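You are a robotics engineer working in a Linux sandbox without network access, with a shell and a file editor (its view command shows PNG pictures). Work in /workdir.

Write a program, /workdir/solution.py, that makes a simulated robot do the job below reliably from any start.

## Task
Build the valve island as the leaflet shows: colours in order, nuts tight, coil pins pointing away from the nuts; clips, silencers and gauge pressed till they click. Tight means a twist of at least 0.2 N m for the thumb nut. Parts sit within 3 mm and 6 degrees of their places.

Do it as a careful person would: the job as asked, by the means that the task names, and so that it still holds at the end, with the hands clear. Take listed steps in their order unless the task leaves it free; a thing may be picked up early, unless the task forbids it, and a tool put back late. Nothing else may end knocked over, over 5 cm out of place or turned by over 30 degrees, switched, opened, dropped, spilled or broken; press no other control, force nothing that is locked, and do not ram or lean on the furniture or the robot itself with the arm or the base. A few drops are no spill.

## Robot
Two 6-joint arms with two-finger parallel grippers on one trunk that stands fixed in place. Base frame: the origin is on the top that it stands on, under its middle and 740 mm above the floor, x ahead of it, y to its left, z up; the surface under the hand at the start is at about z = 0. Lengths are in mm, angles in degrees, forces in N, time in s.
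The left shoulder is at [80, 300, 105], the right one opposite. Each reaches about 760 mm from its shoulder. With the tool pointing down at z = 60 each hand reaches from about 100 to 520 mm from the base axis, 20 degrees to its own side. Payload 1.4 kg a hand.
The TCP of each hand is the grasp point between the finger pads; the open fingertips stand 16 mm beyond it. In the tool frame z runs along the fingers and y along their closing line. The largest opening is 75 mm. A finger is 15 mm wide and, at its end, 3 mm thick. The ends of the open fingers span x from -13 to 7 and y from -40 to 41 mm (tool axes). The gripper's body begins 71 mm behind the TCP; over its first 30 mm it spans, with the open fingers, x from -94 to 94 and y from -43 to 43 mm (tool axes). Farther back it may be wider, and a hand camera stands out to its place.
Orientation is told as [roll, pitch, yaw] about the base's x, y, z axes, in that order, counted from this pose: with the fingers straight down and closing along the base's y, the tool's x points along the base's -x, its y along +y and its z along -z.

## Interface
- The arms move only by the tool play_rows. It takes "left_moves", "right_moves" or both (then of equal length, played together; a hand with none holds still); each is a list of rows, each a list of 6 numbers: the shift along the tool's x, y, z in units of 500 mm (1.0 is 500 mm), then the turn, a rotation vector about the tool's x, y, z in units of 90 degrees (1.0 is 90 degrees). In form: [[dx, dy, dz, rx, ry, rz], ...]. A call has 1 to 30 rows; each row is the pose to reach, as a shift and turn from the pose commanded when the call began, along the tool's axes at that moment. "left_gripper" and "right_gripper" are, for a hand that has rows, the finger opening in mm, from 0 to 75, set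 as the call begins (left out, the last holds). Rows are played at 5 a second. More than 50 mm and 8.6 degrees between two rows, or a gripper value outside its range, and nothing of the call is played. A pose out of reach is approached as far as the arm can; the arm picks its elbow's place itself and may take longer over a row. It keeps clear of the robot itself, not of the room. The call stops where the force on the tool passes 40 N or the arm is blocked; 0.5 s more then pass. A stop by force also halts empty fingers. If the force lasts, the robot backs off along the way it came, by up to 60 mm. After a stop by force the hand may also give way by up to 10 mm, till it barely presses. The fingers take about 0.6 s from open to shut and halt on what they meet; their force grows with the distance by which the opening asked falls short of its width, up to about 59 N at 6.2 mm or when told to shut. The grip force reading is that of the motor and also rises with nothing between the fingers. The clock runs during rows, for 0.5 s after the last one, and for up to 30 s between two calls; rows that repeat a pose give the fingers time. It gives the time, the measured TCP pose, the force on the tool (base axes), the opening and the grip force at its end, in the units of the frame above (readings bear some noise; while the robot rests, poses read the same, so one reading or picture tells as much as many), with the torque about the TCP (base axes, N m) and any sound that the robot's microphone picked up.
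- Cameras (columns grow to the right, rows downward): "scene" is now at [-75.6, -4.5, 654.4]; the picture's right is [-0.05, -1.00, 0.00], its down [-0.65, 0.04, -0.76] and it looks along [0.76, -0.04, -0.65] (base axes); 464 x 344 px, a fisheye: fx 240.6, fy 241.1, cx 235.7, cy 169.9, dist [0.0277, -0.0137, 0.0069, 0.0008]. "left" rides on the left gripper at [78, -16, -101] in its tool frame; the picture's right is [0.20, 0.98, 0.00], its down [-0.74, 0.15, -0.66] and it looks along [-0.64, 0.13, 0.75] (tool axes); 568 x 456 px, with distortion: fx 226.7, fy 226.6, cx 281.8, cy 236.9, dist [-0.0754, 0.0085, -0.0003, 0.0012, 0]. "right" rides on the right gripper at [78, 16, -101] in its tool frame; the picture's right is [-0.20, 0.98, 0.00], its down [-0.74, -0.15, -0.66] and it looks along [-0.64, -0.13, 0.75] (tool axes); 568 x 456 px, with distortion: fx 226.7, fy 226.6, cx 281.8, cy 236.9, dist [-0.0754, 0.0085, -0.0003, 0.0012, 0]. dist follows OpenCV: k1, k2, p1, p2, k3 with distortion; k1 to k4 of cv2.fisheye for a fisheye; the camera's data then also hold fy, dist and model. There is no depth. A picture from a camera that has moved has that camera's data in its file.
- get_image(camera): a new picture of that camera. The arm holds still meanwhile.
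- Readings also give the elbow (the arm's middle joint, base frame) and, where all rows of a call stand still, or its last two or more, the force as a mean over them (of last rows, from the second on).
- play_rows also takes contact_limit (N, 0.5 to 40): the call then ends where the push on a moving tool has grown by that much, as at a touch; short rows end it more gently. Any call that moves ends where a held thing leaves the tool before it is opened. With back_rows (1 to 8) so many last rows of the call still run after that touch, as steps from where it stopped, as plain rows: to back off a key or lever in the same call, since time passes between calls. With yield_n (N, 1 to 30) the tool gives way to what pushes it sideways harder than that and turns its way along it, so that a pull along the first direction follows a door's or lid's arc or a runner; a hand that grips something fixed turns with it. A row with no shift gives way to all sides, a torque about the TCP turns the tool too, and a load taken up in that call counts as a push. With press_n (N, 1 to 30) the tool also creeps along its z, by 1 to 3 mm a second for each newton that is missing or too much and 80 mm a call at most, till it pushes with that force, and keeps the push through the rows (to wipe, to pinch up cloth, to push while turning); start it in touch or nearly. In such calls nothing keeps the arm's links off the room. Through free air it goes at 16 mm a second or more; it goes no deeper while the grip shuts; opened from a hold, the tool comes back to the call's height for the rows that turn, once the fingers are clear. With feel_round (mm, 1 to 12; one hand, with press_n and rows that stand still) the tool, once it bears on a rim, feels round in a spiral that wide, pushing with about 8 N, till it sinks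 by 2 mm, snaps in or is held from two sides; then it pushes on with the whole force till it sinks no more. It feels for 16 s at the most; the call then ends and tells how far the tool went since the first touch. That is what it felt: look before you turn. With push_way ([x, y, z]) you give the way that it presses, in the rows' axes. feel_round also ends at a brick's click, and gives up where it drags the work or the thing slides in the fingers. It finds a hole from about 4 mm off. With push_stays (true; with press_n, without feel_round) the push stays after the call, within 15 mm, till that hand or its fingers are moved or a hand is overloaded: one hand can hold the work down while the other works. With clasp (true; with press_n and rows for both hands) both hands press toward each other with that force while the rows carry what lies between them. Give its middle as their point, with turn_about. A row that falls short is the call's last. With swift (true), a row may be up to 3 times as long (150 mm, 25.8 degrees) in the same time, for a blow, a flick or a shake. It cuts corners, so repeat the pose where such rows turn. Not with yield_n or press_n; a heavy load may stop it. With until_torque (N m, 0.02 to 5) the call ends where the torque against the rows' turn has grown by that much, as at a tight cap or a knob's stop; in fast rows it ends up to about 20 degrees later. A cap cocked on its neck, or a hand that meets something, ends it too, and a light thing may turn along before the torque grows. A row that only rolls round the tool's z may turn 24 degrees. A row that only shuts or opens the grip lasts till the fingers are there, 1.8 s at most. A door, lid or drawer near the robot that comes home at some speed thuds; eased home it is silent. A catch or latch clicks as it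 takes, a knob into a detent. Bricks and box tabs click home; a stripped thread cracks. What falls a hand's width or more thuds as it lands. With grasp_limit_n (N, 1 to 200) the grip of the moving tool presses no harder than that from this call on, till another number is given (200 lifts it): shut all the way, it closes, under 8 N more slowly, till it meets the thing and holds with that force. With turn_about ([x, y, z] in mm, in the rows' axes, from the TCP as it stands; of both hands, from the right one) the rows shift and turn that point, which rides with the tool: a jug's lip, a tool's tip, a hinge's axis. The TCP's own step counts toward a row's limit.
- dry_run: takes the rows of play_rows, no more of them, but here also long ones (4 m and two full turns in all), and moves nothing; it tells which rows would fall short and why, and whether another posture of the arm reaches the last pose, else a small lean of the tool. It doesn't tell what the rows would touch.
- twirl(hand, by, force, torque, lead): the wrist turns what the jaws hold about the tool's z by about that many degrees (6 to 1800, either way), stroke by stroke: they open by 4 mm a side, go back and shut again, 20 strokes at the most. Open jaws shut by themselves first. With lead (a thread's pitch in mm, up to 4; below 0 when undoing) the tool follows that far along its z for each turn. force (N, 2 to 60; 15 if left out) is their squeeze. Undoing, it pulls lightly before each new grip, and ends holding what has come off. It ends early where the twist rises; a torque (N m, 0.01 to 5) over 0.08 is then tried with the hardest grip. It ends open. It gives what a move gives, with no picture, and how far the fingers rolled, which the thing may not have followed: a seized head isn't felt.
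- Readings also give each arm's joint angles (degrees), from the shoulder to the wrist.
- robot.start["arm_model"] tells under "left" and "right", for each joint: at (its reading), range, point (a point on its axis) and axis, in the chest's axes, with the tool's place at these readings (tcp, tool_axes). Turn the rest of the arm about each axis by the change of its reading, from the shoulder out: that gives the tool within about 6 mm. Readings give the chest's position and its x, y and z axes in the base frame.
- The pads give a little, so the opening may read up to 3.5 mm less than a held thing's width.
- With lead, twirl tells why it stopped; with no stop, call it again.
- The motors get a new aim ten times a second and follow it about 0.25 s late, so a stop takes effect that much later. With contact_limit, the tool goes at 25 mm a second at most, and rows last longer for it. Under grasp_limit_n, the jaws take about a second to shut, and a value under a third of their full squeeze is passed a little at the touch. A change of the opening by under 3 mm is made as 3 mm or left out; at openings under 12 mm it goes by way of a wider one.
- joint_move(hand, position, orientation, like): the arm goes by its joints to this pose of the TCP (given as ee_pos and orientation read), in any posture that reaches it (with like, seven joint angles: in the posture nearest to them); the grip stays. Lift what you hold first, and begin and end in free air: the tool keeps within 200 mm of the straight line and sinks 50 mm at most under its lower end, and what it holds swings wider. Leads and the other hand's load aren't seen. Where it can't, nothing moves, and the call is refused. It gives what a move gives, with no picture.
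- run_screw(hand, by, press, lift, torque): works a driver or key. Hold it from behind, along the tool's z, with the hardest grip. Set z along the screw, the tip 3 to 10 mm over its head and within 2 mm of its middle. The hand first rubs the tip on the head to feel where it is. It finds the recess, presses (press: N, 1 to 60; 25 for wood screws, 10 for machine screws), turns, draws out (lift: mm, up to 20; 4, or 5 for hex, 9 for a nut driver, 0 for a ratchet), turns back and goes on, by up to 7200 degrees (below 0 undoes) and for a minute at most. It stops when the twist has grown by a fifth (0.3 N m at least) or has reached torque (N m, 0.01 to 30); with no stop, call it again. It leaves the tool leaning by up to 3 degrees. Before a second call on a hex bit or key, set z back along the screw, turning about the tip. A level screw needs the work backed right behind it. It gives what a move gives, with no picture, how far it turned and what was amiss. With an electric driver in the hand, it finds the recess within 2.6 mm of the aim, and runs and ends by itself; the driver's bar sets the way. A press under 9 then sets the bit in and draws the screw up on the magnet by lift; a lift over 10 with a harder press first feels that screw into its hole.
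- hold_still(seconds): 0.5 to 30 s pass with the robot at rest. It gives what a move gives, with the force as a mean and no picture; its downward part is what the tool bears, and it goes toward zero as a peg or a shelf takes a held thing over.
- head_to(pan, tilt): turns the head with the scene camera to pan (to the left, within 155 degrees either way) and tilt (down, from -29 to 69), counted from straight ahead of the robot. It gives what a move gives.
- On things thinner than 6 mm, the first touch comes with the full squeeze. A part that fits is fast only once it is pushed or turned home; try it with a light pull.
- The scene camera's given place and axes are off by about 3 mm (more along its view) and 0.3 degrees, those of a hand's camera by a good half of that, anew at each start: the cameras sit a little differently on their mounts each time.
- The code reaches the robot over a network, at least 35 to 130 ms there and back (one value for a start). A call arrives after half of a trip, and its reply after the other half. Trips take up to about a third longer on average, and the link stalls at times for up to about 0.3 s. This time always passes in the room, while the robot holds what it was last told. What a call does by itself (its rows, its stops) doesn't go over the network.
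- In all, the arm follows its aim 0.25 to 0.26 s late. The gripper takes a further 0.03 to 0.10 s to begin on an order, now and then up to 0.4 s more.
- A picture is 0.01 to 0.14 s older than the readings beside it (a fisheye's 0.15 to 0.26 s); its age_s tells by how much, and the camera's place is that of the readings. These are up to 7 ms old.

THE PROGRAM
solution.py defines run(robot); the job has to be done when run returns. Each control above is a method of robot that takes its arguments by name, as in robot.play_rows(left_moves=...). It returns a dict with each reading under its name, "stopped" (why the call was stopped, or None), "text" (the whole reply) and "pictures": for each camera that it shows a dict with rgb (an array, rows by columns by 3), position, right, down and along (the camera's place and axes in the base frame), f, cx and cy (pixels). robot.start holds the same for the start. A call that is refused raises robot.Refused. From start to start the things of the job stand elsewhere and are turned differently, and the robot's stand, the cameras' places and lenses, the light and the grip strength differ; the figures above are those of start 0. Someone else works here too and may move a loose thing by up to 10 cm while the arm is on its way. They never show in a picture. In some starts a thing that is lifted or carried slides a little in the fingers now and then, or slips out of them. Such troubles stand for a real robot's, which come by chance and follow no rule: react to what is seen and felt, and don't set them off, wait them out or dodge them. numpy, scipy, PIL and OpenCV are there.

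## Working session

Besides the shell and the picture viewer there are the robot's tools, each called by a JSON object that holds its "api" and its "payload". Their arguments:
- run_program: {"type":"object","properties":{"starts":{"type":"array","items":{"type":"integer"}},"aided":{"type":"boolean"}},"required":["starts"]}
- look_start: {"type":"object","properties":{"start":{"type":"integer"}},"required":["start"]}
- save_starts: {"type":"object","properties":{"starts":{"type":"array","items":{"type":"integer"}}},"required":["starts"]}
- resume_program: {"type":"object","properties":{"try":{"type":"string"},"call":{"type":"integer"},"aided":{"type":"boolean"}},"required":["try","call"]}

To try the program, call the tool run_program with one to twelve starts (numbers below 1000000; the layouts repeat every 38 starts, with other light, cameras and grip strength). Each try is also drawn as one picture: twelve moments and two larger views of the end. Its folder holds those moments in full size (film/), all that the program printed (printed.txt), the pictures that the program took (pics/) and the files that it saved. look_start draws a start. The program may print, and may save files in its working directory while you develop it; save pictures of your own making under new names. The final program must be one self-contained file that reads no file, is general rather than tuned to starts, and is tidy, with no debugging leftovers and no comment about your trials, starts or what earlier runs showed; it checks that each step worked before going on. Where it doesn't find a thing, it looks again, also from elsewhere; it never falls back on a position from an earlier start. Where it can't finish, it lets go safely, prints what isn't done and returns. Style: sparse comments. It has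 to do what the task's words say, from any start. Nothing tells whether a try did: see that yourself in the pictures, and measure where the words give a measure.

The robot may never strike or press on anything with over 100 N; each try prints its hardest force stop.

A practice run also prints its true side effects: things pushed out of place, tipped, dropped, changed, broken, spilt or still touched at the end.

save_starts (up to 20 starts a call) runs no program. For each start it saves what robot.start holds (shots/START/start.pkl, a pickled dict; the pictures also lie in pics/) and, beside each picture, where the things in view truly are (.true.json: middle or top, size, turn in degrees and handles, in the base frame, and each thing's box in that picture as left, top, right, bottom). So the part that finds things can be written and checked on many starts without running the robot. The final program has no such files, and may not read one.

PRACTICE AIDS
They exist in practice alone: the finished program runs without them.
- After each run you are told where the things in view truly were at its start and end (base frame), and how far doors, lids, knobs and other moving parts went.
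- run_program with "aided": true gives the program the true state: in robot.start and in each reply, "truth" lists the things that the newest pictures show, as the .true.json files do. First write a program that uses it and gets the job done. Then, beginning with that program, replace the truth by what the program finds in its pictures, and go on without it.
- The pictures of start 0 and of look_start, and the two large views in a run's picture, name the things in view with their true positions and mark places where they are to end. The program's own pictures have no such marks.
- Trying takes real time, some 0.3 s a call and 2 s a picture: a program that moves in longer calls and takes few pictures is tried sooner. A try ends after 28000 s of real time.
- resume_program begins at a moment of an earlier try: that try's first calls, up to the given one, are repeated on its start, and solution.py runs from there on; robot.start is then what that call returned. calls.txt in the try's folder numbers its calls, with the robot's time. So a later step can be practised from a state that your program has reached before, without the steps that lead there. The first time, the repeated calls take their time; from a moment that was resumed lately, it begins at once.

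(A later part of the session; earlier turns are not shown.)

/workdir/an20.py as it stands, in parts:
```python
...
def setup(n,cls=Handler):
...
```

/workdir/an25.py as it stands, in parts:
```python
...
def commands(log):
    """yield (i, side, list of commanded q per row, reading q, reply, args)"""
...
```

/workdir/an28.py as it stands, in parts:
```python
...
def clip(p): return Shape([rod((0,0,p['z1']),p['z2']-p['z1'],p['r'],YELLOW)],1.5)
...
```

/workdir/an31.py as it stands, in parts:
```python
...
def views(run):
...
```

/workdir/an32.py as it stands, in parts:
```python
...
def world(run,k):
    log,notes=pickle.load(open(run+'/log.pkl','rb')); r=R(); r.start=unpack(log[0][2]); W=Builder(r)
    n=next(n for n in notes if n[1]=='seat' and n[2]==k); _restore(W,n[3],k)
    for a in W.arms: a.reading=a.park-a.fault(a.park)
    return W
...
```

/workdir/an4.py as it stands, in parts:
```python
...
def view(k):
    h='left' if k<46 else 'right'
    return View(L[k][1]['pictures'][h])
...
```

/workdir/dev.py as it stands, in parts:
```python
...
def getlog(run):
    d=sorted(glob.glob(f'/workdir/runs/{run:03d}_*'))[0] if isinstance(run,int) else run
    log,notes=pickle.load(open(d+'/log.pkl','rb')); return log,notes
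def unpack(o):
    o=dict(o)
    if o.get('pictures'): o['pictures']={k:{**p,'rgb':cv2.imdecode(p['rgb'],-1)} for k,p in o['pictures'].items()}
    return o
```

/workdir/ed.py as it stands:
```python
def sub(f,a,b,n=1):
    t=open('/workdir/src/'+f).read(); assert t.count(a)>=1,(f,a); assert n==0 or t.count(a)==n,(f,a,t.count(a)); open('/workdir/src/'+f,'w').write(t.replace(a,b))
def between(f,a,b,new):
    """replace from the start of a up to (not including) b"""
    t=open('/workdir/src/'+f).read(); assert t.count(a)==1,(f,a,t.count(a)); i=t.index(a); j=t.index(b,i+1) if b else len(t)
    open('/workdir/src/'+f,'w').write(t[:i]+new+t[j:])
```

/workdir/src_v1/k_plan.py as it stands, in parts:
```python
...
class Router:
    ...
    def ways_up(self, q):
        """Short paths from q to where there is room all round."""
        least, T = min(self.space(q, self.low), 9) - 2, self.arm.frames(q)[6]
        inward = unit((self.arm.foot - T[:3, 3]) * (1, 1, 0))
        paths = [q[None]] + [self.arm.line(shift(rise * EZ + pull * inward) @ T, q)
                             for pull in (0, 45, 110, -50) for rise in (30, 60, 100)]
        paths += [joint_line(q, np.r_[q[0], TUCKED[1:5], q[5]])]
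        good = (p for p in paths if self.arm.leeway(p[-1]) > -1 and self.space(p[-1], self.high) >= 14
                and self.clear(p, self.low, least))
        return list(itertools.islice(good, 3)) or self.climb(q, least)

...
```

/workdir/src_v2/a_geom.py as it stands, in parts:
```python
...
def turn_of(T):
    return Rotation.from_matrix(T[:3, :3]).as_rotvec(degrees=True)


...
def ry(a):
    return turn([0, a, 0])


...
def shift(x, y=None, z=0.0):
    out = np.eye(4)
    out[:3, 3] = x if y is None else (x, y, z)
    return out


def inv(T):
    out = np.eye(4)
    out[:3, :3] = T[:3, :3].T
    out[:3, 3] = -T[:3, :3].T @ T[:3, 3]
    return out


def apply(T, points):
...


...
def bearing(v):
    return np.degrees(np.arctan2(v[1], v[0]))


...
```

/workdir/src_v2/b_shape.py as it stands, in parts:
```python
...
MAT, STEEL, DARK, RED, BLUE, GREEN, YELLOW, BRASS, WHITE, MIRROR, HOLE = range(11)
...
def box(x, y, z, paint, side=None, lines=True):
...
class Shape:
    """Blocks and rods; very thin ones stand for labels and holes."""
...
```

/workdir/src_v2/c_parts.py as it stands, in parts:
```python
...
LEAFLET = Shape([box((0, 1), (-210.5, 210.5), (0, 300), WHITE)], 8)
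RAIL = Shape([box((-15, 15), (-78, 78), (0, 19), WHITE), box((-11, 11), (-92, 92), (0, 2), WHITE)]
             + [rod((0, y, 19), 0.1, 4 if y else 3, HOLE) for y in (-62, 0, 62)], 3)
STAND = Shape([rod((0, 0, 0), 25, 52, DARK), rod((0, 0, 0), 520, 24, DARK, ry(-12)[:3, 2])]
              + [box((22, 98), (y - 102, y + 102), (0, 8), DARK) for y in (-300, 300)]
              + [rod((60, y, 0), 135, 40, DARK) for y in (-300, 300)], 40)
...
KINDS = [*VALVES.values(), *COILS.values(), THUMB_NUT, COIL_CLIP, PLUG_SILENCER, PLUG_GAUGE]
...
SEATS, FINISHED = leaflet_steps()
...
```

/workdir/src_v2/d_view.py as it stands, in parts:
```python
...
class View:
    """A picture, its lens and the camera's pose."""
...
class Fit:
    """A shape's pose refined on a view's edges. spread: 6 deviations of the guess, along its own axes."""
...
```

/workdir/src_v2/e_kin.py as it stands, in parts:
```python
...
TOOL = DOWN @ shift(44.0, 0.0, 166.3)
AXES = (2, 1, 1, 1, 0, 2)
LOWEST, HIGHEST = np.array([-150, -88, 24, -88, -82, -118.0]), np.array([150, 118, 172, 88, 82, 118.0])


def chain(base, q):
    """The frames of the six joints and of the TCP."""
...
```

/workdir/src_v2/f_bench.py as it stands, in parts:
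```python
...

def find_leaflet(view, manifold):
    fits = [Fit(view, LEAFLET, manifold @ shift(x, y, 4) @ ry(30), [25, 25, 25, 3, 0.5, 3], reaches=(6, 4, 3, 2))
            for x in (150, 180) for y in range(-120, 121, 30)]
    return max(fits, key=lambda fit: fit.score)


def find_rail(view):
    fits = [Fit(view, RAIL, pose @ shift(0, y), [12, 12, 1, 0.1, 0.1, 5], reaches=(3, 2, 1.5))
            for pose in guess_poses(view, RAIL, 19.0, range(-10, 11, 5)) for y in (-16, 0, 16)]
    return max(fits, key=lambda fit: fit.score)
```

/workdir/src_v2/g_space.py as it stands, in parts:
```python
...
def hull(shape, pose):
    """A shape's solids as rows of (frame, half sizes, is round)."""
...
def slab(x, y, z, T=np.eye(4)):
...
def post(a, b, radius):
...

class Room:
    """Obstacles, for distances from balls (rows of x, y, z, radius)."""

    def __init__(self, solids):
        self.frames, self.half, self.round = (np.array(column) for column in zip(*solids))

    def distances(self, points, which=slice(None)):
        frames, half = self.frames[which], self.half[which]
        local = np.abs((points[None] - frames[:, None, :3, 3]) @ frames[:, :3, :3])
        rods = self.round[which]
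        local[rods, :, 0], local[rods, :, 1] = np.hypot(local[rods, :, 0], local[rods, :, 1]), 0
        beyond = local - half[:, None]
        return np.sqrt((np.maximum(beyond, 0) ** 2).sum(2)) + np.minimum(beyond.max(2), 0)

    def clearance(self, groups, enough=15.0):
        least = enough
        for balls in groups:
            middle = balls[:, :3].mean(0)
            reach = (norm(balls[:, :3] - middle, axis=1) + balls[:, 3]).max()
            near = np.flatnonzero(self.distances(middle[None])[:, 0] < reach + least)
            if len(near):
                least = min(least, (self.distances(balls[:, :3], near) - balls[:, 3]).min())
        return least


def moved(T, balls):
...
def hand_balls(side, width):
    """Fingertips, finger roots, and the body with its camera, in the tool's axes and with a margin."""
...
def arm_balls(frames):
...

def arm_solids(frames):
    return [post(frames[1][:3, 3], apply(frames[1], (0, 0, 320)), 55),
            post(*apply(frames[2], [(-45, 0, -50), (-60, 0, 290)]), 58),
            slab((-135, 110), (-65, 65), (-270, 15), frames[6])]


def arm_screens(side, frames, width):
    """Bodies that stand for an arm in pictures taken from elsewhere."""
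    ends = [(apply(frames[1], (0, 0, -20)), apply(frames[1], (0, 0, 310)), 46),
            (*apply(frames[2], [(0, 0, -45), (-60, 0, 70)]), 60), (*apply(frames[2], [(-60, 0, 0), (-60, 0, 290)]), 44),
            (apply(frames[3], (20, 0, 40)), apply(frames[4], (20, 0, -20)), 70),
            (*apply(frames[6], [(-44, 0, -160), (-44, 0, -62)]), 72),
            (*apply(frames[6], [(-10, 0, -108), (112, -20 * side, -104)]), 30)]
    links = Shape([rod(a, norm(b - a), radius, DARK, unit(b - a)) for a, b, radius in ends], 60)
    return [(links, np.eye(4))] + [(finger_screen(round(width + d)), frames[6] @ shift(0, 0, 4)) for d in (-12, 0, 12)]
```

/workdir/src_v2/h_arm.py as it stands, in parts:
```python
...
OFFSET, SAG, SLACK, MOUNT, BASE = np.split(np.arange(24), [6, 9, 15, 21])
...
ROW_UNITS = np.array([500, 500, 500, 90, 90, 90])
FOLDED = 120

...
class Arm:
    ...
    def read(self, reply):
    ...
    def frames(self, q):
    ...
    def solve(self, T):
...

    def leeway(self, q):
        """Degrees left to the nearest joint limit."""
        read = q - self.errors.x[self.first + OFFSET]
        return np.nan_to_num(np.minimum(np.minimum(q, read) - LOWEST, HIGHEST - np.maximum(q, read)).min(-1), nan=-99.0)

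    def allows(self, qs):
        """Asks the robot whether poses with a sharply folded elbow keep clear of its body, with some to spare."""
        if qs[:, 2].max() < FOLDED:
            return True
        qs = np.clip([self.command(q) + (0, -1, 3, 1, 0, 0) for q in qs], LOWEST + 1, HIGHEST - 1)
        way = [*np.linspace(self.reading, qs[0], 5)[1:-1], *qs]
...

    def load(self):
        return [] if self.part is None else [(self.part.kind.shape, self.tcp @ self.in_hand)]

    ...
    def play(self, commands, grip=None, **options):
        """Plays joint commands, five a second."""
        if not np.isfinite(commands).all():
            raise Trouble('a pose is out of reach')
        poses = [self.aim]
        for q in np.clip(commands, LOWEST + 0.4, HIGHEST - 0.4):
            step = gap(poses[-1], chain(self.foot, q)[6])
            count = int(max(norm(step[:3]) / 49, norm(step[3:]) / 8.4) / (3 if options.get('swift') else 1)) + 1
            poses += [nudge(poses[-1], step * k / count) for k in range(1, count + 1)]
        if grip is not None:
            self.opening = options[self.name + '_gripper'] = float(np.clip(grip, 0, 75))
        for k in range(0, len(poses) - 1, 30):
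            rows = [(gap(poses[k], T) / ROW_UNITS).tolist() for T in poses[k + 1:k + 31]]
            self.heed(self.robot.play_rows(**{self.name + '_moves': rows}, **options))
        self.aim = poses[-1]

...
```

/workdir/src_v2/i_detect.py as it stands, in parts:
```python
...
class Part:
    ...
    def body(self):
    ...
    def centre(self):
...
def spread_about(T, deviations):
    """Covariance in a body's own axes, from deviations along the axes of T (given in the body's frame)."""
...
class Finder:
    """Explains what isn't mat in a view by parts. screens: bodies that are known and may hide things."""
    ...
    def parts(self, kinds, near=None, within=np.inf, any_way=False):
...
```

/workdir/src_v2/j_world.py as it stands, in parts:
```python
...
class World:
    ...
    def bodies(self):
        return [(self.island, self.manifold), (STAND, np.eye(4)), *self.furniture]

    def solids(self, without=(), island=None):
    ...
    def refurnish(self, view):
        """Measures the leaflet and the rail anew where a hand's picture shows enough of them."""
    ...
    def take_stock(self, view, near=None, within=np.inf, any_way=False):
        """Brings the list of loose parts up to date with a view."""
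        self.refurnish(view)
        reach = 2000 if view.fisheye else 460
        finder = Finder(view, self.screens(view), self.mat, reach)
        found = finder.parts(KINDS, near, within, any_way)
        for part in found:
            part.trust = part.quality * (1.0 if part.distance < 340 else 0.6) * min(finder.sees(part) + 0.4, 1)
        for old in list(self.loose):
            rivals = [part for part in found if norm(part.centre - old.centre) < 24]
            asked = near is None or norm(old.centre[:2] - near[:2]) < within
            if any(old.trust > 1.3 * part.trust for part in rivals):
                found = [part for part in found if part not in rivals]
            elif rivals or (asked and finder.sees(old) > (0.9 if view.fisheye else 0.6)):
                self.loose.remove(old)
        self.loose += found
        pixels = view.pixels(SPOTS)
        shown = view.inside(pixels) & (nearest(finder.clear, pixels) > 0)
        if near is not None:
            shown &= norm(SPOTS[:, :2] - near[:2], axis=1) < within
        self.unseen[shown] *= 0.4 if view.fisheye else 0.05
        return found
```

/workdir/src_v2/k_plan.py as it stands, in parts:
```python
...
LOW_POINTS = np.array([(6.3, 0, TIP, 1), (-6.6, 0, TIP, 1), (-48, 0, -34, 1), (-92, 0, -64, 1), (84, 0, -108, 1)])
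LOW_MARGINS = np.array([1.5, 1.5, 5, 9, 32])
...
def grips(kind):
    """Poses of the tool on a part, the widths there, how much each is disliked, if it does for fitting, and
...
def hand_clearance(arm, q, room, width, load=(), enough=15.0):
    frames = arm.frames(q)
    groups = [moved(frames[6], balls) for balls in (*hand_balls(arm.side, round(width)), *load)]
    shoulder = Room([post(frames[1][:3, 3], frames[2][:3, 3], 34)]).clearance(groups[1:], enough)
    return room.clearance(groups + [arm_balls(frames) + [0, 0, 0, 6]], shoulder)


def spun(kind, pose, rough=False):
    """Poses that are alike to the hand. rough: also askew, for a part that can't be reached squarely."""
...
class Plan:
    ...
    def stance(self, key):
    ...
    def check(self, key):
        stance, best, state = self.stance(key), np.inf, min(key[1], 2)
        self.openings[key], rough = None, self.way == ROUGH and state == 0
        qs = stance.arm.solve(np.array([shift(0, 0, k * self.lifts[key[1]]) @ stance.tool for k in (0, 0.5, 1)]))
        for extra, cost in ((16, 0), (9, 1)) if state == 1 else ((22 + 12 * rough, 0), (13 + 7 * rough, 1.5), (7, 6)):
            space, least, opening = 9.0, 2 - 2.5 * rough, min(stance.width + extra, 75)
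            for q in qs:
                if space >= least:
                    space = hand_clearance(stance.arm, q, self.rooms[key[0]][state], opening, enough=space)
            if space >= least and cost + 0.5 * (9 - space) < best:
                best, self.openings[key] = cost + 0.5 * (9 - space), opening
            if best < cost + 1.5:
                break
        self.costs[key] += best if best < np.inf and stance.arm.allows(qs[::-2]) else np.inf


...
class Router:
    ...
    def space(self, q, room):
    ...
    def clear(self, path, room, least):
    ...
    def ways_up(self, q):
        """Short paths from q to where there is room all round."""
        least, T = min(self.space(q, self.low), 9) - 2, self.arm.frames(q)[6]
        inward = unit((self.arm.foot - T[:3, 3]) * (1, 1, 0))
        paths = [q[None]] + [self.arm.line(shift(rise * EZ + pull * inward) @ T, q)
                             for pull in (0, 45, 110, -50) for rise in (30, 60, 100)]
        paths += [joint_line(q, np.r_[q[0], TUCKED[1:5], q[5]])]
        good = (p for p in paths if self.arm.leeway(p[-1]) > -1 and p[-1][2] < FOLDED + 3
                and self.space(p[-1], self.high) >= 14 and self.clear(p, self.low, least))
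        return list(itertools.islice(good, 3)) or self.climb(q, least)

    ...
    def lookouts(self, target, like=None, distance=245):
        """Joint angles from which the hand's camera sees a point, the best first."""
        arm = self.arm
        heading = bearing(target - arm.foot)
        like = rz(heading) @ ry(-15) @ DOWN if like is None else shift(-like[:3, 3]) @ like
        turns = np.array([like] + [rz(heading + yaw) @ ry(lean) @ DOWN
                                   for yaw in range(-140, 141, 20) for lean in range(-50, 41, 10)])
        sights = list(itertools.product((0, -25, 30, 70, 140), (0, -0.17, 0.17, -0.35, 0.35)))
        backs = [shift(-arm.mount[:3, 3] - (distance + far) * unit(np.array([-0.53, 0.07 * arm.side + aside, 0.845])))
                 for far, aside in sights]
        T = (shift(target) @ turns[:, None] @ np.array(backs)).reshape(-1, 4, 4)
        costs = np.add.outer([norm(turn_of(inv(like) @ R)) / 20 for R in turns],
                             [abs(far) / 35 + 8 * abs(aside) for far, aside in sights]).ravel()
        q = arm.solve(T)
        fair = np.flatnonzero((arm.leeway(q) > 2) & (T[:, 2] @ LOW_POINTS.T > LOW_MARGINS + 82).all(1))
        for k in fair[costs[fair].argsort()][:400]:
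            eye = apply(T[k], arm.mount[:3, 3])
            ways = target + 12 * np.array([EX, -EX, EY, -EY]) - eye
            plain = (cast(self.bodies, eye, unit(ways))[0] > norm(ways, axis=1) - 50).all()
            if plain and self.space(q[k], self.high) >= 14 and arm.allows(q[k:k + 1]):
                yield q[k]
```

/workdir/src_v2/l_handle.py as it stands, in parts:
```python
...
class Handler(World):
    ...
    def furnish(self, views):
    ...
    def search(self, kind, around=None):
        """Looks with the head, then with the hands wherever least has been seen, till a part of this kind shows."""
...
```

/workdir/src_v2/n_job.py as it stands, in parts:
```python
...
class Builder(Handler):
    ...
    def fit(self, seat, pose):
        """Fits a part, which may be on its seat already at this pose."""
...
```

```bash
cd /workdir && cat > /tmp/e1.py <<'E'
from ed import *
sub('e_kin.py','''AXES = (2, 1, 1, 1, 0, 2)
''','''AXES = (2, 1, 1, 1, 0, 2)
LINKS = np.array([(0, 0, 0), (20, 0, 0), (0, 0, 264), (-60, 0, 245), (0, 0, -74), (0, 0, 0)])
''')
sub('g_space.py','''def arm_solids(frames):
    return [post(frames[1][:3, 3], apply(frames[1], (0, 0, 320)), 55),
''','''def arm_solids(frames):
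    return [slab((-40, 40), (-112, 112), (-105, -24), shift(frames[0][:3, 3])),
            post(frames[1][:3, 3], apply(frames[1], (0, 0, 320)), 55),
''')
sub('g_space.py','''def arm_screens(''','''HAND_SPOTS = np.array([(90, -20, -128, 5), (66, -15, -112, 10), (-44, 0, -125, 38)]
                      + [(x, side * y, z, radius) for side in (-1, 1) for x, y, z, radius in
                         ((6, 45, 0, 0), (-7, 45, 0, 0), (6, 64, -60, 0), (-50, 64, -55, 0), (-80, 46, -86, 15),
                          (-20, 46, -86, 15))])
OWN_BODY = (((0, 0, -105), (36, 109, 78), 0), ((4, 0, 0), (19, 8, 5), 45), ((20, 0, 150), (25, 30, 150), 5))


def own_clearance(side, qs):
    """How far the open hand is from its own arm's foot, shoulder and upper arm, for rows of joint angles."""
    qs, spots = qs * (side, 1, 1, 1, side, side) - (0, 0, 0, 180, 0, 0), apply(TOOL, HAND_SPOTS[:, :3])
    gaps = []
    for k in range(5, -1, -1):
        spots = spots @ Rotation.from_rotvec(np.outer(-qs[:, k], np.eye(3)[AXES[k]]), degrees=True).as_matrix() + LINKS[k]
        for middle, half, rounding in OWN_BODY[k:k + 1]:
            gaps.append(outside(np.abs(spots - middle) - half) - rounding - HAND_SPOTS[:, 3])
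    return np.min(gaps, (0, 2))


def arm_screens(''')
sub('g_space.py','''        beyond = local - half[:, None]
        return np.sqrt((np.maximum(beyond, 0) ** 2).sum(2)) + np.minimum(beyond.max(2), 0)
''','''        return outside(local - half[:, None])
''')
sub('g_space.py','''class Room:
''','''def outside(beyond):
    """The distance from a box, given how far a point is beyond its faces along each axis."""
    return np.sqrt((np.maximum(beyond, 0) ** 2).sum(-1)) + np.minimum(beyond.max(-1), 0)


class Room:
''')
between('h_arm.py','    def leeway(self, q):','    def load(self):','''    def leeway(self, q):
        """Degrees left to the nearest joint limit, or till the folded arm would meet itself."""
        both = np.stack([q, q - self.errors.x[self.first + OFFSET]])
        left = np.nan_to_num(np.minimum(both - LOWEST, HIGHEST - both).min(-1), nan=-99.0)
        folded = (both[..., 2] > FOLDED) & (left > -5)
        if folded.any():
            left[folded] = np.minimum(left[folded], own_clearance(self.side, both[folded]) / 2 - 2)
        return left.min(0)

''')
sub('h_arm.py','FOLDED = 120','FOLDED = 112')
sub('h_arm.py','''        poses = [self.aim]
        for q in np.clip(commands, LOWEST + 0.4, HIGHEST - 0.4):
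''','''        poses, commands = [self.aim], np.clip(commands, LOWEST + 0.4, HIGHEST - 0.4)
        for _ in range(10 * (commands[:, 2].max() > FOLDED)):
            commands[:, 2] -= 0.4 * (own_clearance(self.side, commands) < 5)
        for q in commands:
''')
sub('k_plan.py','''    shoulder = Room([post(frames[1][:3, 3], frames[2][:3, 3], 34)]).clearance(groups[1:], enough)
    return room.clearance(groups + [arm_balls(frames) + [0, 0, 0, 6]], shoulder)
''','''    return room.clearance(groups + [arm_balls(frames) + [0, 0, 0, 6]], enough)
''')
sub('k_plan.py','self.costs[key] += best if best < np.inf and stance.arm.allows(qs[::-2]) else np.inf','self.costs[key] += best')
sub('k_plan.py',''' > -1 and p[-1][2] < FOLDED + 3
                and self.space(p[-1], self.high) >= 14 and self.clear(p, self.low, least))''',''' > -1 and self.space(p[-1], self.high) >= 14
                and self.clear(p, self.low, least))''')
sub('k_plan.py',' and arm.allows(q[k:k + 1]):',':')
sub('c_parts.py','''RAIL = Shape(''','''LEAFLET_FOOT, LEAFLET_LEAN = Shape([box((0, 184), (-212, 212), (-4, 0), STEEL)], 8), ry(30)
RAIL = Shape(''')
sub('j_world.py','''        return [(self.island, self.manifold), (STAND, np.eye(4)), *self.furniture]
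''','''        feet = [(LEAFLET_FOOT, pose @ inv(LEAFLET_LEAN)) for shape, pose in self.furniture if shape is LEAFLET]
        return [(self.island, self.manifold), (STAND, np.eye(4)), *self.furniture, *feet]
''')
between('f_bench.py','def find_leaflet','def find_rail','''def find_leaflet(view, manifold):
    spread = spread_about(inv(LEAFLET_LEAN), (25, 25, 1, 0.3, 0.7, 3))
    fits = [Fit(view, LEAFLET, manifold @ shift(x, y, 4) @ LEAFLET_LEAN, spread, reaches=(6, 4, 3, 2))
            for x in (150, 180, 210) for y in range(-90, 91, 30)]
    return max(fits, key=lambda fit: fit.score)


''')
E
python /tmp/e1.py 2>&1 || PYTHONPATH=. python /tmp/e1.py; cat src/b_shape.py | sed -n 1,132p | cut -c1-150
```

```text
# ---------------------------------------------------------------- solids

MAT, STEEL, DARK, RED, BLUE, GREEN, YELLOW, BRASS, WHITE, MIRROR, HOLE = range(11)
PAINT = np.array([(110, 160, 125), (195, 195, 190), (45, 45, 45), (195, 50, 45), (45, 100, 190), (30, 120, 62),
                  (225, 175, 25), (165, 130, 45), (225, 222, 212), (125, 140, 125), (15, 15, 15)], float)
FACES = [(0, 2, 6, 4), (1, 5, 7, 3), (0, 4, 5, 1), (2, 3, 7, 6), (0, 1, 3, 2), (4, 6, 7, 5)]


def block(corners, paint, side=None, lines=True):
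    return dict(corners=np.array(corners, float), paint=paint, side=paint if side is None else side, lines=lines)


def box(x, y, z, paint, side=None, lines=True):
    return block(list(itertools.product(x, y, z)), paint, side, lines)


def rod(foot, length, radius, paint, axis=EZ, lines=True):
    return dict(foot=np.array(foot, float), length=length, radius=radius, axis=np.array(axis, float), paint=paint,
                lines=lines)


def placed(T, s):
    if 'corners' in s:
        return dict(s, corners=apply(T, s['corners']))
    return dict(s, foot=apply(T, s['foot']), axis=T[:3, :3] @ s['axis'])


class Shape:
    """Blocks and rods; very thin ones stand for labels and holes."""

    def __init__(self, solids, spacing=2.5):
        self.solids, self.spacing = solids, spacing
        self.blocks = [s for s in solids if 'corners' in s]
        self.rods = [s for s in solids if 'foot' in s]
        rims = [self._block_edges(s) for s in self.blocks] + [self._rod_edges(s) for s in self.rods]
        self.rims = np.concatenate([r for r, s in zip(rims, self.blocks + self.rods) if s['lines']] or rims)
        for s, rim in zip(self.blocks + self.rods, rims):
            s['spots'] = rim[:, 0]
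        spots = np.concatenate(rims)[:, 0]
        self.low, self.high = spots.min(0), spots.max(0)
        self.middle = (self.low + self.high) / 2
        self.radius = norm(spots - self.middle, axis=1).max()

    def _steps(self, length, least=1):
        n = max(least, int(length / self.spacing + 0.437))
        return (np.arange(n) + 0.5) / n

    def _block_edges(self, s):
        c = s['corners']
        normals = unit(np.array([np.cross(c[f[2]] - c[f[0]], c[f[3]] - c[f[1]]) for f in FACES]))
        centres = c[np.array(FACES)].mean(1)
        normals *= np.sign(((centres - c.mean(0)) * normals).sum(1))[:, None]
        s['normals'], s['offsets'] = normals, (centres * normals).sum(1)
        depth = s['offsets'] - normals @ c.mean(0)
        flat = [k for k in range(6) if depth[k] < 0.2]
        outer = max(flat, key=lambda k: s['offsets'][k] if k > 1 else k) if flat else None
        out = []
        for i, j in itertools.combinations(range(6), 2):
            ends = sorted(set(FACES[i]) & set(FACES[j]))
            if len(ends) == 2 and (outer is None or outer in (i, j)):
                a, b = c[ends]
                pair = normals[[i, j]] if outer is None else normals[[outer, outer]]
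                out += [(a + t * (b - a), unit(b - a), *pair) for t in self._steps(norm(b - a))]
        return np.array(out)

    def _rod_edges(self, s):
        w = s['axis']
        u = unit(np.cross(w, [0.3, 0.5, 0.7]))
        a = 2 * np.pi * self._steps(2 * np.pi * s['radius'], 12)[:, None]
        out, along = np.cos(a) * u + np.sin(a) * np.cross(w, u), np.cos(a) * np.cross(w, u) - np.sin(a) * u
        up, ring = np.tile(w, (len(a), 1)), s['foot'] + s['radius'] * out
        if s['length'] < 0.4:
            return np.stack([ring + s['length'] * w, along, up, up], 1)
        return np.concatenate([np.stack([ring + s['length'] * w, along, up, out], 1),
                               np.stack([ring, along, -up, out], 1)])

    def outline(self, eye):
        """Points and tangents of all edges and rod contours, and which of them face the eye."""
        r = self.rims
        facing = (np.einsum('nkj,nj->nk', r[:, 2:], unit(eye - r[:, 0])) > 0.05).any(1)
        points, tangents, shown = [r[:, 0]], [r[:, 1]], [facing]
        for s in self.rods:
            if s['lines'] and s['length'] >= 2:
                w, d = s['axis'], eye - s['foot']
                d = d - (d @ w) * w
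                k = min(s['radius'] / (norm(d) + 1e-9), 1.0)
                line = s['foot'] + s['length'] * self._steps(s['length'])[:, None] * w
                for side in (-1, 1):
                    points.append(line + s['radius'] * (k * unit(d) + side * np.sqrt(1 - k * k) * np.cross(w, unit(d))))
                    tangents.append(np.tile(w, (len(line), 1)))
                    shown.append(np.full(len(line), k < 0.5))
        return np.concatenate(points), np.concatenate(tangents), np.concatenate(shown)

    def cast(self, eye, rays):
        """Distance along each unit ray to the first solid, and the paint there."""
        depth, paint = np.full(len(rays), np.inf), np.zeros(len(rays), int)
        to = self.middle - eye
        close = np.flatnonzero(to @ to - np.maximum(rays @ to, 0) ** 2 < (self.radius + 1) ** 2)
        if not len(close):
            return depth, paint
        rays, best, colour = rays[close], depth[close], paint[close]
        for s in self.blocks:
            slope = rays @ s['normals'].T + 1e-12
            t = (s['offsets'] - s['normals'] @ eye) / slope
            entry = np.where(slope < 0, t, -np.inf)
            near = entry.max(1)
            hit = (near < np.where(slope > 0, t, np.inf).min(1)) & (near > 0) & (near < best)
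            best[hit], colour[hit] = near[hit], np.where(entry[hit].argmax(1) == 1, s['paint'], s['side'])
        for s in self.rods:
            o = eye - s['foot']
            oz, dz = o @ s['axis'], rays @ s['axis'] + 1e-12
            a, b = 1 - dz * dz + 1e-12, rays @ o - oz * dz
            square = b * b - a * (o @ o - oz * oz - s['radius'] ** 2)
            root = np.sqrt(np.maximum(square, 0))
            t0, t1 = -oz / dz, (s['length'] - oz) / dz
            near = np.maximum((-b - root) / a, np.minimum(t0, t1))
            hit = (square > 0) & (near < np.minimum((-b + root) / a, np.maximum(t0, t1))) & (near > 0) & (near < best)
            best[hit], colour[hit] = near[hit], s['paint']
        depth[close], paint[close] = best, colour
        return depth, paint


def cast(bodies, eye, rays):
    """First hit among (shape, pose) pairs: distance, paint and index of the body."""
    depth, paint, index = np.full(len(rays), np.inf), np.zeros(len(rays), int), np.full(len(rays), -1)
    for k, (shape, pose) in enumerate(bodies):
        d, p = shape.cast(apply(inv(pose), eye), rays @ pose[:3, :3])
        hit = d < depth
        depth[hit], paint[hit], index[hit] = d[hit], p[hit], k
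    return depth, paint, index
```

```bash
cd /workdir && grep -c own_clearance src/*.py | grep -v ":0"; cat > /tmp/e2.py <<'E'
from ed import *
between('j_world.py','    def refurnish(self, view):','    def take_stock','''    def refurnish(self, view):
        """Measures the leaflet and the rail anew where a hand's picture shows enough of them."""
        for k, (shape, pose) in enumerate(self.furniture * (not view.fisheye)):
            others = [body for body in self.screens(view) if body[0] not in (shape, LEAFLET_FOOT)]
            spread = spread_about(inv(pose) @ shift(pose[:3, 3]), (8, 8, 0.5, 0.1, 0.2, 1))
            fit = Fit(view, shape, pose, spread, others)
            if fit.count > 40 and fit.score < 0.8:
                starts = [shift(x, y) @ pose for x, y in itertools.product((-14, 0, 14), repeat=2) if x or y]
                fit = max([fit] + [Fit(view, shape, start, spread, others, (5, 3, 2)) for start in starts],
                          key=lambda f: f.score * min(f.count, fit.count))
            if fit.score > 0.65 and fit.count > 40:
                self.furniture[k] = shape, fit.pose

''')
E
PYTHONPATH=. python /tmp/e2.py; cat > an49.py <<'E'
"""replay refurnish + detection on logged inspect pictures; list finds near the furniture"""
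from an32 import *
from an31 import views
import re
run='runs/'+sys.argv[1]; W=world(run,0); lo,hi=map(int,sys.argv[2:4])
idx={int(m[1]) for m in re.finditer(r'#(\d+)  inspect',open(run+'/trace.txt').read())}
log,notes=pickle.load(open(run+'/log.pkl','rb'))
vs=[View(unpack(o)['pictures']['scene']) for n,_,o in log[:30] if 'scene' in (o.get('pictures') or {})]
M=W.manifold; W.furnish(vs); print([np.r_[(inv(M)@f)[:3,3],turn_of(inv(M)@f)].round().tolist() for _,f in W.furniture])
ims=[]
for i,v,o,screens,snap,n,k in views(run):
    if i in idx and lo<=i<=hi:
        W.island=SEATS[k].island; x=snap['x']; W.errors.x=x; W.screens=lambda v: W.bodies()+[screens[-1]]; W.loose=[]; t0=time.time()
        W.refurnish(v); t1=time.time()-t0; found=Finder(v,W.screens(v),W.mat,460).parts(KINDS); room=Room([s for b in W.bodies()[2:] for s in hull(*b)])
        near=[(p.kind.name,p.rest,p.centre[:2].round().tolist(),round(p.quality,2)) for p in found if room.distances(p.centre[None]).min()<45 and p.kind.paint in(STEEL,WHITE)]
        print(i,'%.1f'%t1,[(inv(M)@f)[:2,3].round().astype(int).tolist() for _,f in W.furniture],near)
E
export OMP_NUM_THREADS=1; (python an49.py 013_start0 0 1130 > /tmp/a0 &  python an49.py 013_start2 0 5200 > /tmp/a1; wait); cat /tmp/a0 /tmp/a1 | sed 's/np.float64//g'
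```

```text
src/g_space.py:1
src/h_arm.py:2
[[154.0, -7.0, 3.0, 0.0, 31.0, -0.0], [117.0, -292.0, 0.0, -0.0, -0.0, 1.0]]
91 0.0 [[147, -7], [117, -292]] []
119 0.0 [[159, -3], [117, -292]] []
152 0.0 [[159, -3], [117, -292]] []
191 0.0 [[158, -3], [117, -292]] []
202 0.4 [[162, -2], [113, -274]] []
231 0.1 [[158, 1], [113, -274]] []
300 0.0 [[158, 1], [113, -274]] []
367 0.0 [[144, -2], [113, -274]] []
382 0.0 [[144, -2], [113, -274]] []
454 0.3 [[144, -2], [113, -274]] []
468 0.0 [[144, -2], [113, -274]] []
578 0.3 [[144, -2], [113, -274]] []
615 0.1 [[144, -2], [107, -283]] []
645 0.3 [[141, -11], [96, -290]] []
676 0.4 [[141, -11], [111, -278]] []
782 0.2 [[141, -11], [112, -282]] []
802 0.3 [[141, -11], [96, -288]] []
819 0.4 [[139, -12], [93, -291]] []
845 0.5 [[139, -12], [111, -284]] []
883 0.1 [[139, -12], [114, -282]] []
924 0.2 [[139, -12], [112, -281]] [('silencer', 0, [595.0, -503.0], (0.64))]
965 0.0 [[139, -12], [112, -281]] []
1003 0.0 [[139, -12], [112, -281]] []
1051 0.2 [[155, -5], [114, -282]] []
1059 0.1 [[155, -5], [114, -282]] []
1066 0.2 [[158, 9], [118, -279]] [('silver valve', 4, [541.0, -433.0], (0.58)), ('silver valve', 3, [683.0, -441.0], (0.27))]
1068 0.1 [[158, 9], [118, -279]] [('silver valve', 0, [563.0, -440.0], (0.5))]
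1070 0.6 [[160, -4], [117, -282]] []
1072 0.2 [[153, -2], [114, -281]] []
1074 0.0 [[153, -2], [114, -282]] []
1076 0.0 [[153, -2], [116, -281]] []
1078 0.4 [[158, -2], [117, -281]] []
1080 0.3 [[156, -6], [115, -284]] []
1082 0.0 [[156, -6], [115, -282]] []
1084 0.1 [[156, -6], [115, -283]] []
1086 0.3 [[157, -1], [117, -280]] []
1088 0.0 [[157, -1], [114, -283]] []
1090 0.3 [[156, -1], [116, -280]] []
1092 0.0 [[156, -1], [114, -283]] []
1116 0.2 [[155, -4], [113, -283]] []
1118 0.0 [[155, -4], [114, -281]] []
1120 0.3 [[157, -1], [117, -280]] []
1122 0.0 [[157, -1], [114, -282]] []
1124 0.3 [[157, -1], [118, -280]] []
1126 0.0 [[157, -1], [114, -283]] []
1128 0.4 [[157, -1], [117, -280]] []
1130 0.1 [[157, -1], [114, -283]] []
[[178.0, -10.0, 3.0, 0.0, 31.0, -2.0], [119.0, -283.0, 0.0, -0.0, 0.0, -0.0]]
81 0.0 [[178, -10], [119, -283]] []
100 0.1 [[178, -10], [119, -283]] []
153 0.1 [[177, -10], [119, -283]] []
204 0.0 [[177, -10], [119, -283]] []
241 0.0 [[177, -10], [119, -283]] []
532 0.3 [[176, -6], [119, -283]] []
1474 0.3 [[189, -2], [119, -283]] []
1771 0.0 [[189, -2], [119, -283]] []
2114 0.2 [[190, -1], [119, -283]] []
2466 0.0 [[190, -1], [119, -283]] []
2769 0.1 [[190, -1], [119, -283]] []
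3096 0.2 [[191, 1], [119, -283]] [('silver valve', 2, [476.0, -81.0], (0.48))]
3408 0.0 [[191, 1], [119, -283]] []
3733 0.0 [[192, 0], [119, -283]] []
4068 0.0 [[192, 0], [119, -283]] []
4424 0.1 [[190, 0], [112, -284]] []
4790 0.0 [[190, 0], [112, -284]] []
5129 0.3 [[192, -1], [113, -282]] []
```

```bash
cd /workdir && cat > /tmp/e3.py <<'E'
from ed import *
sub('j_world.py','''        found = finder.parts(KINDS, near, within, any_way)
''','''        taken = Room([solid for body in self.bodies()[2:] for solid in hull(*body)])
        found = [part for part in finder.parts(KINDS, near, within, any_way)
                 if part.quality > 0.7 or taken.distances(part.centre[None] * (1, 1, 0)).min() > 4]
''')
E
PYTHONPATH=. python /tmp/e3.py; export OMP_NUM_THREADS=1; (timeout 550 python an20.py $(seq 0 2 37) > /tmp/a0 2>&1 &  timeout 550 python an20.py $(seq 1 2 37) > /tmp/a1 2>&1; wait); cat /tmp/a0 /tmp/a1 | sort -n | cut -c1-250
```

```text
0 38s 10:r30W44+r-10
1 40s 3:r-40W10+l-10
2 39s 3:l15W10+l-10
3 31s 0:l-40W10+l-10 3:l20W10+r-10
4 31s 
5 48s 
6 31s 11:r-35W44+r-10
7 59s 3:l-10W10+r-10 10:r40W44+r-15 17:r10W47+r30
8 30s 
9 28s 
10 32s 
11 29s 11:r10W44+r-10
12 31s 15:!no_clip_could_be_picked_up[4.-355.]
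13 25s 
14 29s 
15 28s 
16 27s 
17 27s 
18 27s 11:r-10W44+r-10 15:r34ROUGH[133.-316.]+r-10
19 29s 14:r-39ROUGH[608.-585.]+r-10
20 41s 10:r-45W44+l-10
21 34s 3:r-10W10+r-10 17:r10W47+r30
22 33s 17:l0W47+r30
23 34s 2:l0W10+r-10 11:r0W44+r-10
24 25s 16:r-35W47+r30
25 27s 
26 29s 16:r-10W47+r30 17:r-40ROUGH[481.-677.]+r35
27 36s 2:l-40W10+r-10 9:r10W44+r-10 17:r20W47+r35
28 27s 10:r-25W44+r-10 16:r-45ROUGH[645.-497.]+r25
29 32s 3:l-45W10+r-10 17:r-30W47+r35
30 29s 11:r-40W44+r-10 15:r10ROUGH[142.-300.]+r-10
31 30s 10:r20ROUGH[65.-426.]+r-10
32 41s 10:r5W44+r-10
```

```bash
cd /workdir && PYTHONPATH=. python - <<'E'
from ed import *
sub('e_kin.py','np.array([-150, -88, 24, -88, -82, -118.0]), np.array([150, 118, 172, 88, 82, 118.0])','np.array([-148, -88, 24, -88, -82, -118.0]), np.array([148, 118, 172, 88, 82, 118.0])')
E
cat > an50.py <<'E'
from an20 import *
W=setup(12,Dry); W.island=SEATS[15].island
p=[p for p in W.loose if p.centre[0]<10][0]; W.loose=[p]; arm=W.arms[1]
G,widths,dis,proper,_=grips(p.kind)
for rough in (0,1):
    T=np.array(spun(p.kind,p.pose,rough))[:,None]@G; T=T.reshape(-1,4,4)
    heights = T[..., 2, :] @ LOW_POINTS.T - (np.abs(T[..., 2, 1]) * 16)[..., None]
    T=T[(T[:,2,2]<-.4)&(heights>LOW_MARGINS).all(1)]
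    q=arm.solve(T); lim=np.nan_to_num(np.minimum(q-LOWEST,HIGHEST-q).min(1),nan=-99); T,q,lim=T[lim>0],q[lim>0],lim[lim>0]; c=own_clearance(-1,q)
    for k in np.argsort(-np.minimum(lim,c/2-2))[:6]: print(rough,q[k].round(),c[k].round(),lim[k].round(),round(np.degrees(np.arcsin(T[k,2,0]))),round(bearing(T[k,:3,1])))
arm=W.arms[0]; q=arm.solve(T); print(np.nanmax(arm.leeway(q)))
E
python an50.py
```

```text
0 [-147.   12.  136.   67.    4.   -6.] -3.0 1.0 35 -64
0 [-147.    6.  138.   66.    4.   -6.] -4.0 1.0 30 -64
0 [-147.  -34.  152.   61.    0.  -22.] -4.0 1.0 0 -79
0 [-144.  -40.  154.   62.   -2.  -25.] -7.0 4.0 -5 -79
0 [-138.   12.  135.   68.    1.   -1.] -9.0 10.0 35 -49
0 [-146.   -0.  141.   64.    3.   -7.] -9.0 2.0 25 -64
1 [-143.   -3.  141.   66.   -3.  -29.] 9.0 5.0 19 -79
1 [-146.    2.  139.   67.   -2.  -27.] 10.0 2.0 24 -79
1 [-141.   -8.  143.   65.   -5.  -31.] 8.0 7.0 15 -79
1 [-148.    8.  137.   68.   -1.  -25.] 11.0 0.0 29 -79
1 [-138.  -13.  145.   64.   -7.  -33.] 4.0 10.0 10 -79
1 [-140.   13.  134.   70.   -3.  -20.] 0.0 8.0 34 -64
-0.7589648591792226
```

```bash
cd /workdir && cat > an51.py <<'E'
from an25 import *
import re
H0=HAND_SPOTS.copy()
def oc(side,q,w):
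    HAND_SPOTS[3:,1]=H0[3:,1]-np.sign(H0[3:,1])*(75-w)/2*(H0[3:,2]>-80); r=own_clearance(side,q); HAND_SPOTS[:]=H0; return r
ok=[]
for run in sorted(glob.glob('runs/01[013]_start*')):
    try: log,notes=getlog(run)
    except Exception: continue
    dead={}
    for i,h,c,q,o,a in commands(log):
        s=1 if h=='left' else -1
        if not np.isfinite(c).all() or c[:,2].max()<115: continue
        w=o[h+'_width']; A,Bb=oc(s,c,75),oc(s,c,w)
        if 'out of reach' in o['text']:
            m=re.search(r'[^\n]*out of reach[^\n]*',o['text'])[0]
            r=int(re.search(r'row (\d+)',m)[1]) if re.search(r'row (\d+)',m) else -1
            print('SHORT',run[5:],i,'w',w,'row',r,A[max(r-1,0):r+1].round(),Bb[max(r-1,0):r+1].round(),'body' in m or m[-60:]); dead[h]=i
        elif A.min()<5 and i>dead.get(h,-99)+12: ok.append((A.min().round(),Bb.min().round(),w,run[5:],i))
ok.sort(); print(*ok[:25],sep='\n')
E
python an51.py | sed 's/np.float64//g' | cut -c1-170
```

```text
SHORT 011_start0 444 w 66.6 row 3 [ 8. -3.] [11.  1.] True
SHORT 011_start0 467 w 66.6 row 1 [ 4. -1.] [6. 2.] True
SHORT 011_start1 112 w 44.9 row 2 [ 14. -14.] [ 22. -13.] True
SHORT 011_start1 114 w 44.9 row 2 [ -9. -18.] [-10. -14.] True
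SHORT 011_start1 115 w 44.9 row 3 [-25. -19.] [-13. -13.] True
SHORT 011_start1 116 w 44.9 row 3 [-27. -21.] [-13. -13.] True
SHORT 011_start1 117 w 44.9 row 2 [-24.  -8.] [-15. -10.] nd (1 is at the shoulder); short by 16.0 mm and 1.0 degrees)
SHORT 011_start1 118 w 44.9 row 1 [-8. 12.] [-10.  15.] nd (1 is at the shoulder); short by 24.0 mm and 1.0 degrees)
SHORT 011_start1 121 w 44.9 row 2 [ 16. -14.] [ 20. -11.] True
SHORT 011_start1 123 w 44.9 row 2 [ -9. -16.] [ -9. -13.] True
SHORT 011_start1 124 w 44.9 row 3 [-24. -18.] [-14. -14.] True
SHORT 011_start1 125 w 44.9 row 3 [-26. -20.] [-14. -14.] True
SHORT 011_start1 126 w 44.9 row 1 [-22.  -8.] [-14. -10.] nd (1 is at the shoulder); short by 10.0 mm and 1.0 degrees)
SHORT 011_start1 127 w 44.9 row 1 [-8. 16.] [-10.  14.] nd (1 is at the shoulder); short by 27.0 mm and 1.0 degrees)
SHORT 011_start1 130 w 44.9 row 1 [25.  7.] [36. 11.] True
SHORT 011_start1 132 w 44.9 row 7 [-24. -24.] [-14. -14.] True
SHORT 011_start1 133 w 44.9 row 1 [-18. -24.] [-13. -14.] True
SHORT 011_start1 134 w 44.9 row 1 [-21. -27.] [-14. -15.] True
SHORT 011_start1 136 w 44.9 row 1 [-11.   1.] [ 3. 14.] nd (1 is at the shoulder); short by 22.0 mm and 3.0 degrees)
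SHORT 011_start1 139 w 44.9 row 2 [ 13. -14.] [ 19. -11.] True
SHORT 011_start1 141 w 44.9 row 4 [-14. -22.] [-14. -14.] True
SHORT 011_start1 142 w 44.9 row 1 [-18. -24.] [-12. -14.] True
SHORT 011_start1 143 w 44.9 row 1 [-20. -26.] [-14. -15.] True
SHORT 011_start1 145 w 44.9 row 3 [17. 24.] [29. 36.] nd (1 is at the shoulder); short by 11.0 mm and 1.0 degrees)
SHORT 011_start1 150 w 44.9 row 8 [-21. -21.] [-15. -16.] True
SHORT 011_start1 151 w 44.9 row 1 [-17. -23.] [-13. -14.] True
SHORT 011_start1 152 w 44.9 row 1 [-20. -26.] [-15. -16.] True
SHORT 011_start1 155 w 74.8 row 1 [30. 43.] [31. 43.] nd (1 is at the shoulder); short by 31.0 mm and 6.0 degrees)
SHORT 011_start1 157 w 44.9 row 1 [25. 33.] [37. 44.] end (1 is at the shoulder); short by 9.0 mm and 3.0 degrees)
SHORT 011_start1 159 w 44.9 row 1 [-14.  13.] [-13.  15.] nd (1 is at the shoulder); short by 34.0 mm and 7.0 degrees)
SHORT 011_start1 160 w 44.9 row 1 [-14. -18.] [-12. -12.] end (1 is at the shoulder); short by 4.0 mm and 3.0 degrees)
SHORT 011_start1 161 w 44.9 row 1 [-14. -18.] [-13. -13.] end (1 is at the shoulder); short by 4.0 mm and 3.0 degrees)
SHORT 011_start1 162 w 44.9 row 1 [-15.  -2.] [-14.   2.] nd (1 is at the shoulder); short by 38.0 mm and 6.0 degrees)
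SHORT 011_start1 163 w 44.9 row 1 [49. 55.] [58. 65.] nd (1 is at the shoulder); short by 19.0 mm and 1.0 degrees)
SHORT 011_start1 166 w 44.9 row 2 [ 12. -14.] [ 16. -13.] True
SHORT 011_start1 168 w 44.9 row 3 [-13. -22.] [-12. -14.] True
SHORT 011_start1 169 w 44.9 row 1 [-19. -25.] [-12. -14.] True
SHORT 011_start1 170 w 44.9 row 1 [-21. -27.] [-14. -15.] True
SHORT 011_start1 172 w 44.9 row 2 [13. 27.] [14. 40.] nd (1 is at the shoulder); short by 25.0 mm and 2.0 degrees)
SHORT 011_start1 175 w 44.9 row 3 [  2. -15.] [  2. -12.] True
SHORT 011_start1 177 w 44.9 row 4 [-14. -22.] [-13. -14.] True
SHORT 011_start1 178 w 44.9 row 1 [-19. -25.] [-13. -14.] True
SHORT 011_start1 179 w 44.9 row 1 [-21. -27.] [-14. -15.] True
SHORT 011_start1 181 w 44.9 row 4 [27. 33.] [39. 45.] end (1 is at the shoulder); short by 5.0 mm and 1.0 degrees)
SHORT 011_start1 188 w 44.9 row 3 [-25. -19.] [-14. -14.] True
SHORT 011_start1 200 w 74.8 row 1 [164. 148.] [164. 148.] nd (1 is at the shoulder); short by 13.0 mm and 5.0 degrees)
SHORT 011_start1 202 w 74.8 row 5 [78. 89.] [79. 90.] nd (1 is at the shoulder); short by 11.0 mm and 5.0 degrees)
SHORT 013_start6 1222 w 16.6 row 3 [129. 128.] [143. 140.] True
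SHORT 013_start6 1296 w 40.0 row 5 [99. 99.] [114. 111.] True
SHORT 013_start6 1368 w 15.6 row 2 [ 8. -1.] [ 8. -1.] True
SHORT 013_start6 1370 w 33.6 row 1 [  1. -15.] [  1. -15.] True
((-6.0), (-6.0), 75.0, '013_start0', 675)
((-6.0), (-6.0), 75.0, '013_start0', 767)
((-4.0), (-1.0), 66.6, '011_start0', 464)
((-3.0), (-0.0), 66.6, '011_start0', 462)
((-2.0), (2.0), 66.6, '011_start0', 459)
((-1.0), (1.0), 64.0, '010_start7', 275)
((-1.0), (1.0), 64.0, '010_start7', 276)
((-1.0), (3.0), 39.8, '010_start7', 223)
((-1.0), (3.0), 39.8, '010_start7', 224)
((-1.0), (3.0), 39.8, '010_start7', 225)
((-1.0), (3.0), 40.0, '010_start7', 222)
((-1.0), (10.0), 40.4, '010_start7', 277)
((-1.0), (10.0), 40.4, '010_start7', 278)
((-1.0), (11.0), 16.4, '010_start7', 226)
((-1.0), (11.0), 16.4, '010_start7', 227)
((0.0), (1.0), 74.7, '011_start0', 460)
((-0.0), (2.0), 64.0, '010_start7', 274)
((0.0), (4.0), 64.0, '010_start7', 273)
((1.0), (5.0), 66.6, '011_start0', 465)
((1.0), (17.0), 40.0, '010_start7', 219)
((2.0), (3.0), 74.4, '013_start7', 994)
((2.0), (4.0), 66.6, '011_start0', 458)
((2.0), (5.0), 66.6, '011_start0', 466)
((2.0), (20.0), 39.6, '013_start7', 1526)
((3.0), (6.0), 64.0, '010_start7', 271)
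```

```bash
cd /workdir && cat > an52.py <<'E'
from an25 import *
import re
pole=Room(hull(STAND,np.eye(4))[2:4])
for run in sorted(glob.glob('runs/013_start*')):
    try: log,notes=getlog(run)
    except Exception: continue
    for i,h,c,q,o,a in commands(log):
        s=1 if h=='left' else -1
        if 'out of reach' in o['text']:
            m=re.search(r'[^\n]*out of reach[^\n]*',o['text'])[0]; r=int(re.search(r'row (\d+)',m)[1])
            print(run[5:],i,h,m[50:170])
            for qq in c[r-1:r+1]:
                fr=chain(np.array([60,300*s,105.]),qq); g=[moved(fr[6],b) for b in hand_balls(s,50)]
                print('    ',qq.round(),'own',own_clearance(s,qq[None]).round(),'pole',[round(pole.clearance([b],500)) for b in g+[arm_balls(fr)]],'tcp',fr[6][:3,3].round(),'cam',apply(fr[6],(88,-18*s,-120)).round())
E
python an52.py | cut -c1-190
```

```text
013_start1 600 right arm can: row 11 (row 11: the arm would meet the robot's body; short by 9.0 mm and 0.0 degrees)
     [ 82.  44.  51.  82.  -7. -81.] own [167.] pole [122, 131, 124, 98] tcp [104. 157.  90.] cam [  1. 170. 198.]
     [ 82.  49.  47.  81.  -7. -81.] own [168.] pole [127, 129, 138, 88] tcp [103. 173.  68.] cam [ -0. 186. 176.]
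013_start1 682 right arm can: row 25 (row 25: the arm would meet the other arm; short by 4.0 mm and 0.0 degrees)
     [88. 28. 77. 52.  4.  3.] own [171.] pole [116, 99, 40, 76] tcp [ 64. 149.  98.] cam [ 55.  20. 174.]
     [88. 30. 74. 53.  4.  3.] own [172.] pole [123, 108, 43, 75] tcp [ 63. 159.  95.] cam [ 54.  30. 171.]
013_start4 726 left rm can: row 4 (row 4: the arm would meet the other arm; short by 7.0 mm and 1.0 degrees)
     [-81.  42.  62.  64. -20. -58.] own [201.] pole [128, 126, 147, 102] tcp [ 111. -175.   57.] cam [200. -80. 132.]
     [-81.  42.  63.  62. -21. -57.] own [203.] pole [127, 124, 143, 100] tcp [ 107. -179.   52.] cam [196. -83. 125.]
013_start4 758 left rm can: row 18 (row 18: the arm would meet the other arm; short by 7.0 mm and 0.0 degrees)
     [-81.  41.  61.  63. -20. -57.] own [202.] pole [138, 136, 153, 103] tcp [ 109. -185.   70.] cam [198. -86. 140.]
     [-81.  42.  60.  62. -20. -57.] own [203.] pole [139, 137, 155, 101] tcp [ 110. -189.   64.] cam [198. -90. 134.]
013_start4 790 left rm can: row 19 (row 19: the arm would meet the other arm; short by 7.0 mm and 0.0 degrees)
     [-81.  41.  61.  63. -20. -57.] own [202.] pole [138, 136, 153, 103] tcp [ 109. -185.   70.] cam [198. -86. 140.]
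     [-81.  42.  60.  62. -20. -57.] own [203.] pole [139, 137, 155, 101] tcp [ 110. -189.   64.] cam [198. -90. 134.]
013_start6 1222 right arm can: row 3 (row 3: the arm would meet the robot's body; short by 6.0 mm and 0.0 degrees)
     [ 81.   9. 115.  49.  10.  68.] own [129.] pole [34, 21, 27, 75] tcp [116.   4.  32.] cam [200. -72. 130.]
     [ 82.  10. 117.  46.  10.  68.] own [128.] pole [28, 19, 25, 72] tcp [116.   3.  21.] cam [201. -71. 120.]
013_start6 1296 right arm can: row 5 (row 5: the arm would meet the robot's body; short by 8.0 mm and 0.0 degrees)
     [ 80.   4. 123.  47.  12.  66.] own [99.] pole [36, 28, 30, 79] tcp [113. -26.  24.] cam [ 197. -105.  119.]
     [ 80.   4. 125.  44.  12.  66.] own [99.] pole [31, 27, 28, 77] tcp [113. -27.  14.] cam [ 197. -106.  109.]
013_start6 1368 right arm can: row 2 (row 2: the arm would meet the robot's body; short by 11.0 mm and 4.0 degrees)
     [-28. -25. 155.  38.  42.  56.] own [8.] pole [297, 290, 300, 183] tcp [ 239. -299.   12.] cam [ 115. -377.   45.]
     [-27. -24. 155.  40.  39.  55.] own [-1.] pole [292, 285, 296, 186] tcp [ 227. -299.    4.] cam [ 106. -376.   47.]
013_start6 1370 right arm can: row 1 (row 1: the arm would meet the robot's body; short by 19.0 mm and 7.0 degrees)
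     [-28. -25. 156.  38.  40.  56.] own [1.] pole [293, 286, 296, 182] tcp [ 231. -299.    5.] cam [ 108. -377.   42.]
     [-27. -26. 155.  44.  35.  54.] own [-15.] pole [285, 279, 291, 180] tcp [ 212. -302.    5.] cam [  92. -374.   59.]
013_start7 1532 right arm can: row 1 (row 1: the arm would meet the robot's body; short by 9.0 mm and 0.0 degrees)
     [ 88.  12. 110.  64.  -9.  65.] own [113.] pole [62, 26, 19, 44] tcp [135. -32.  55.] cam [186. -74. 190.]
     [ 88.  12. 112.  62.  -9.  65.] own [110.] pole [56, 24, 17, 42] tcp [135. -33.  46.] cam [186. -74. 180.]
```

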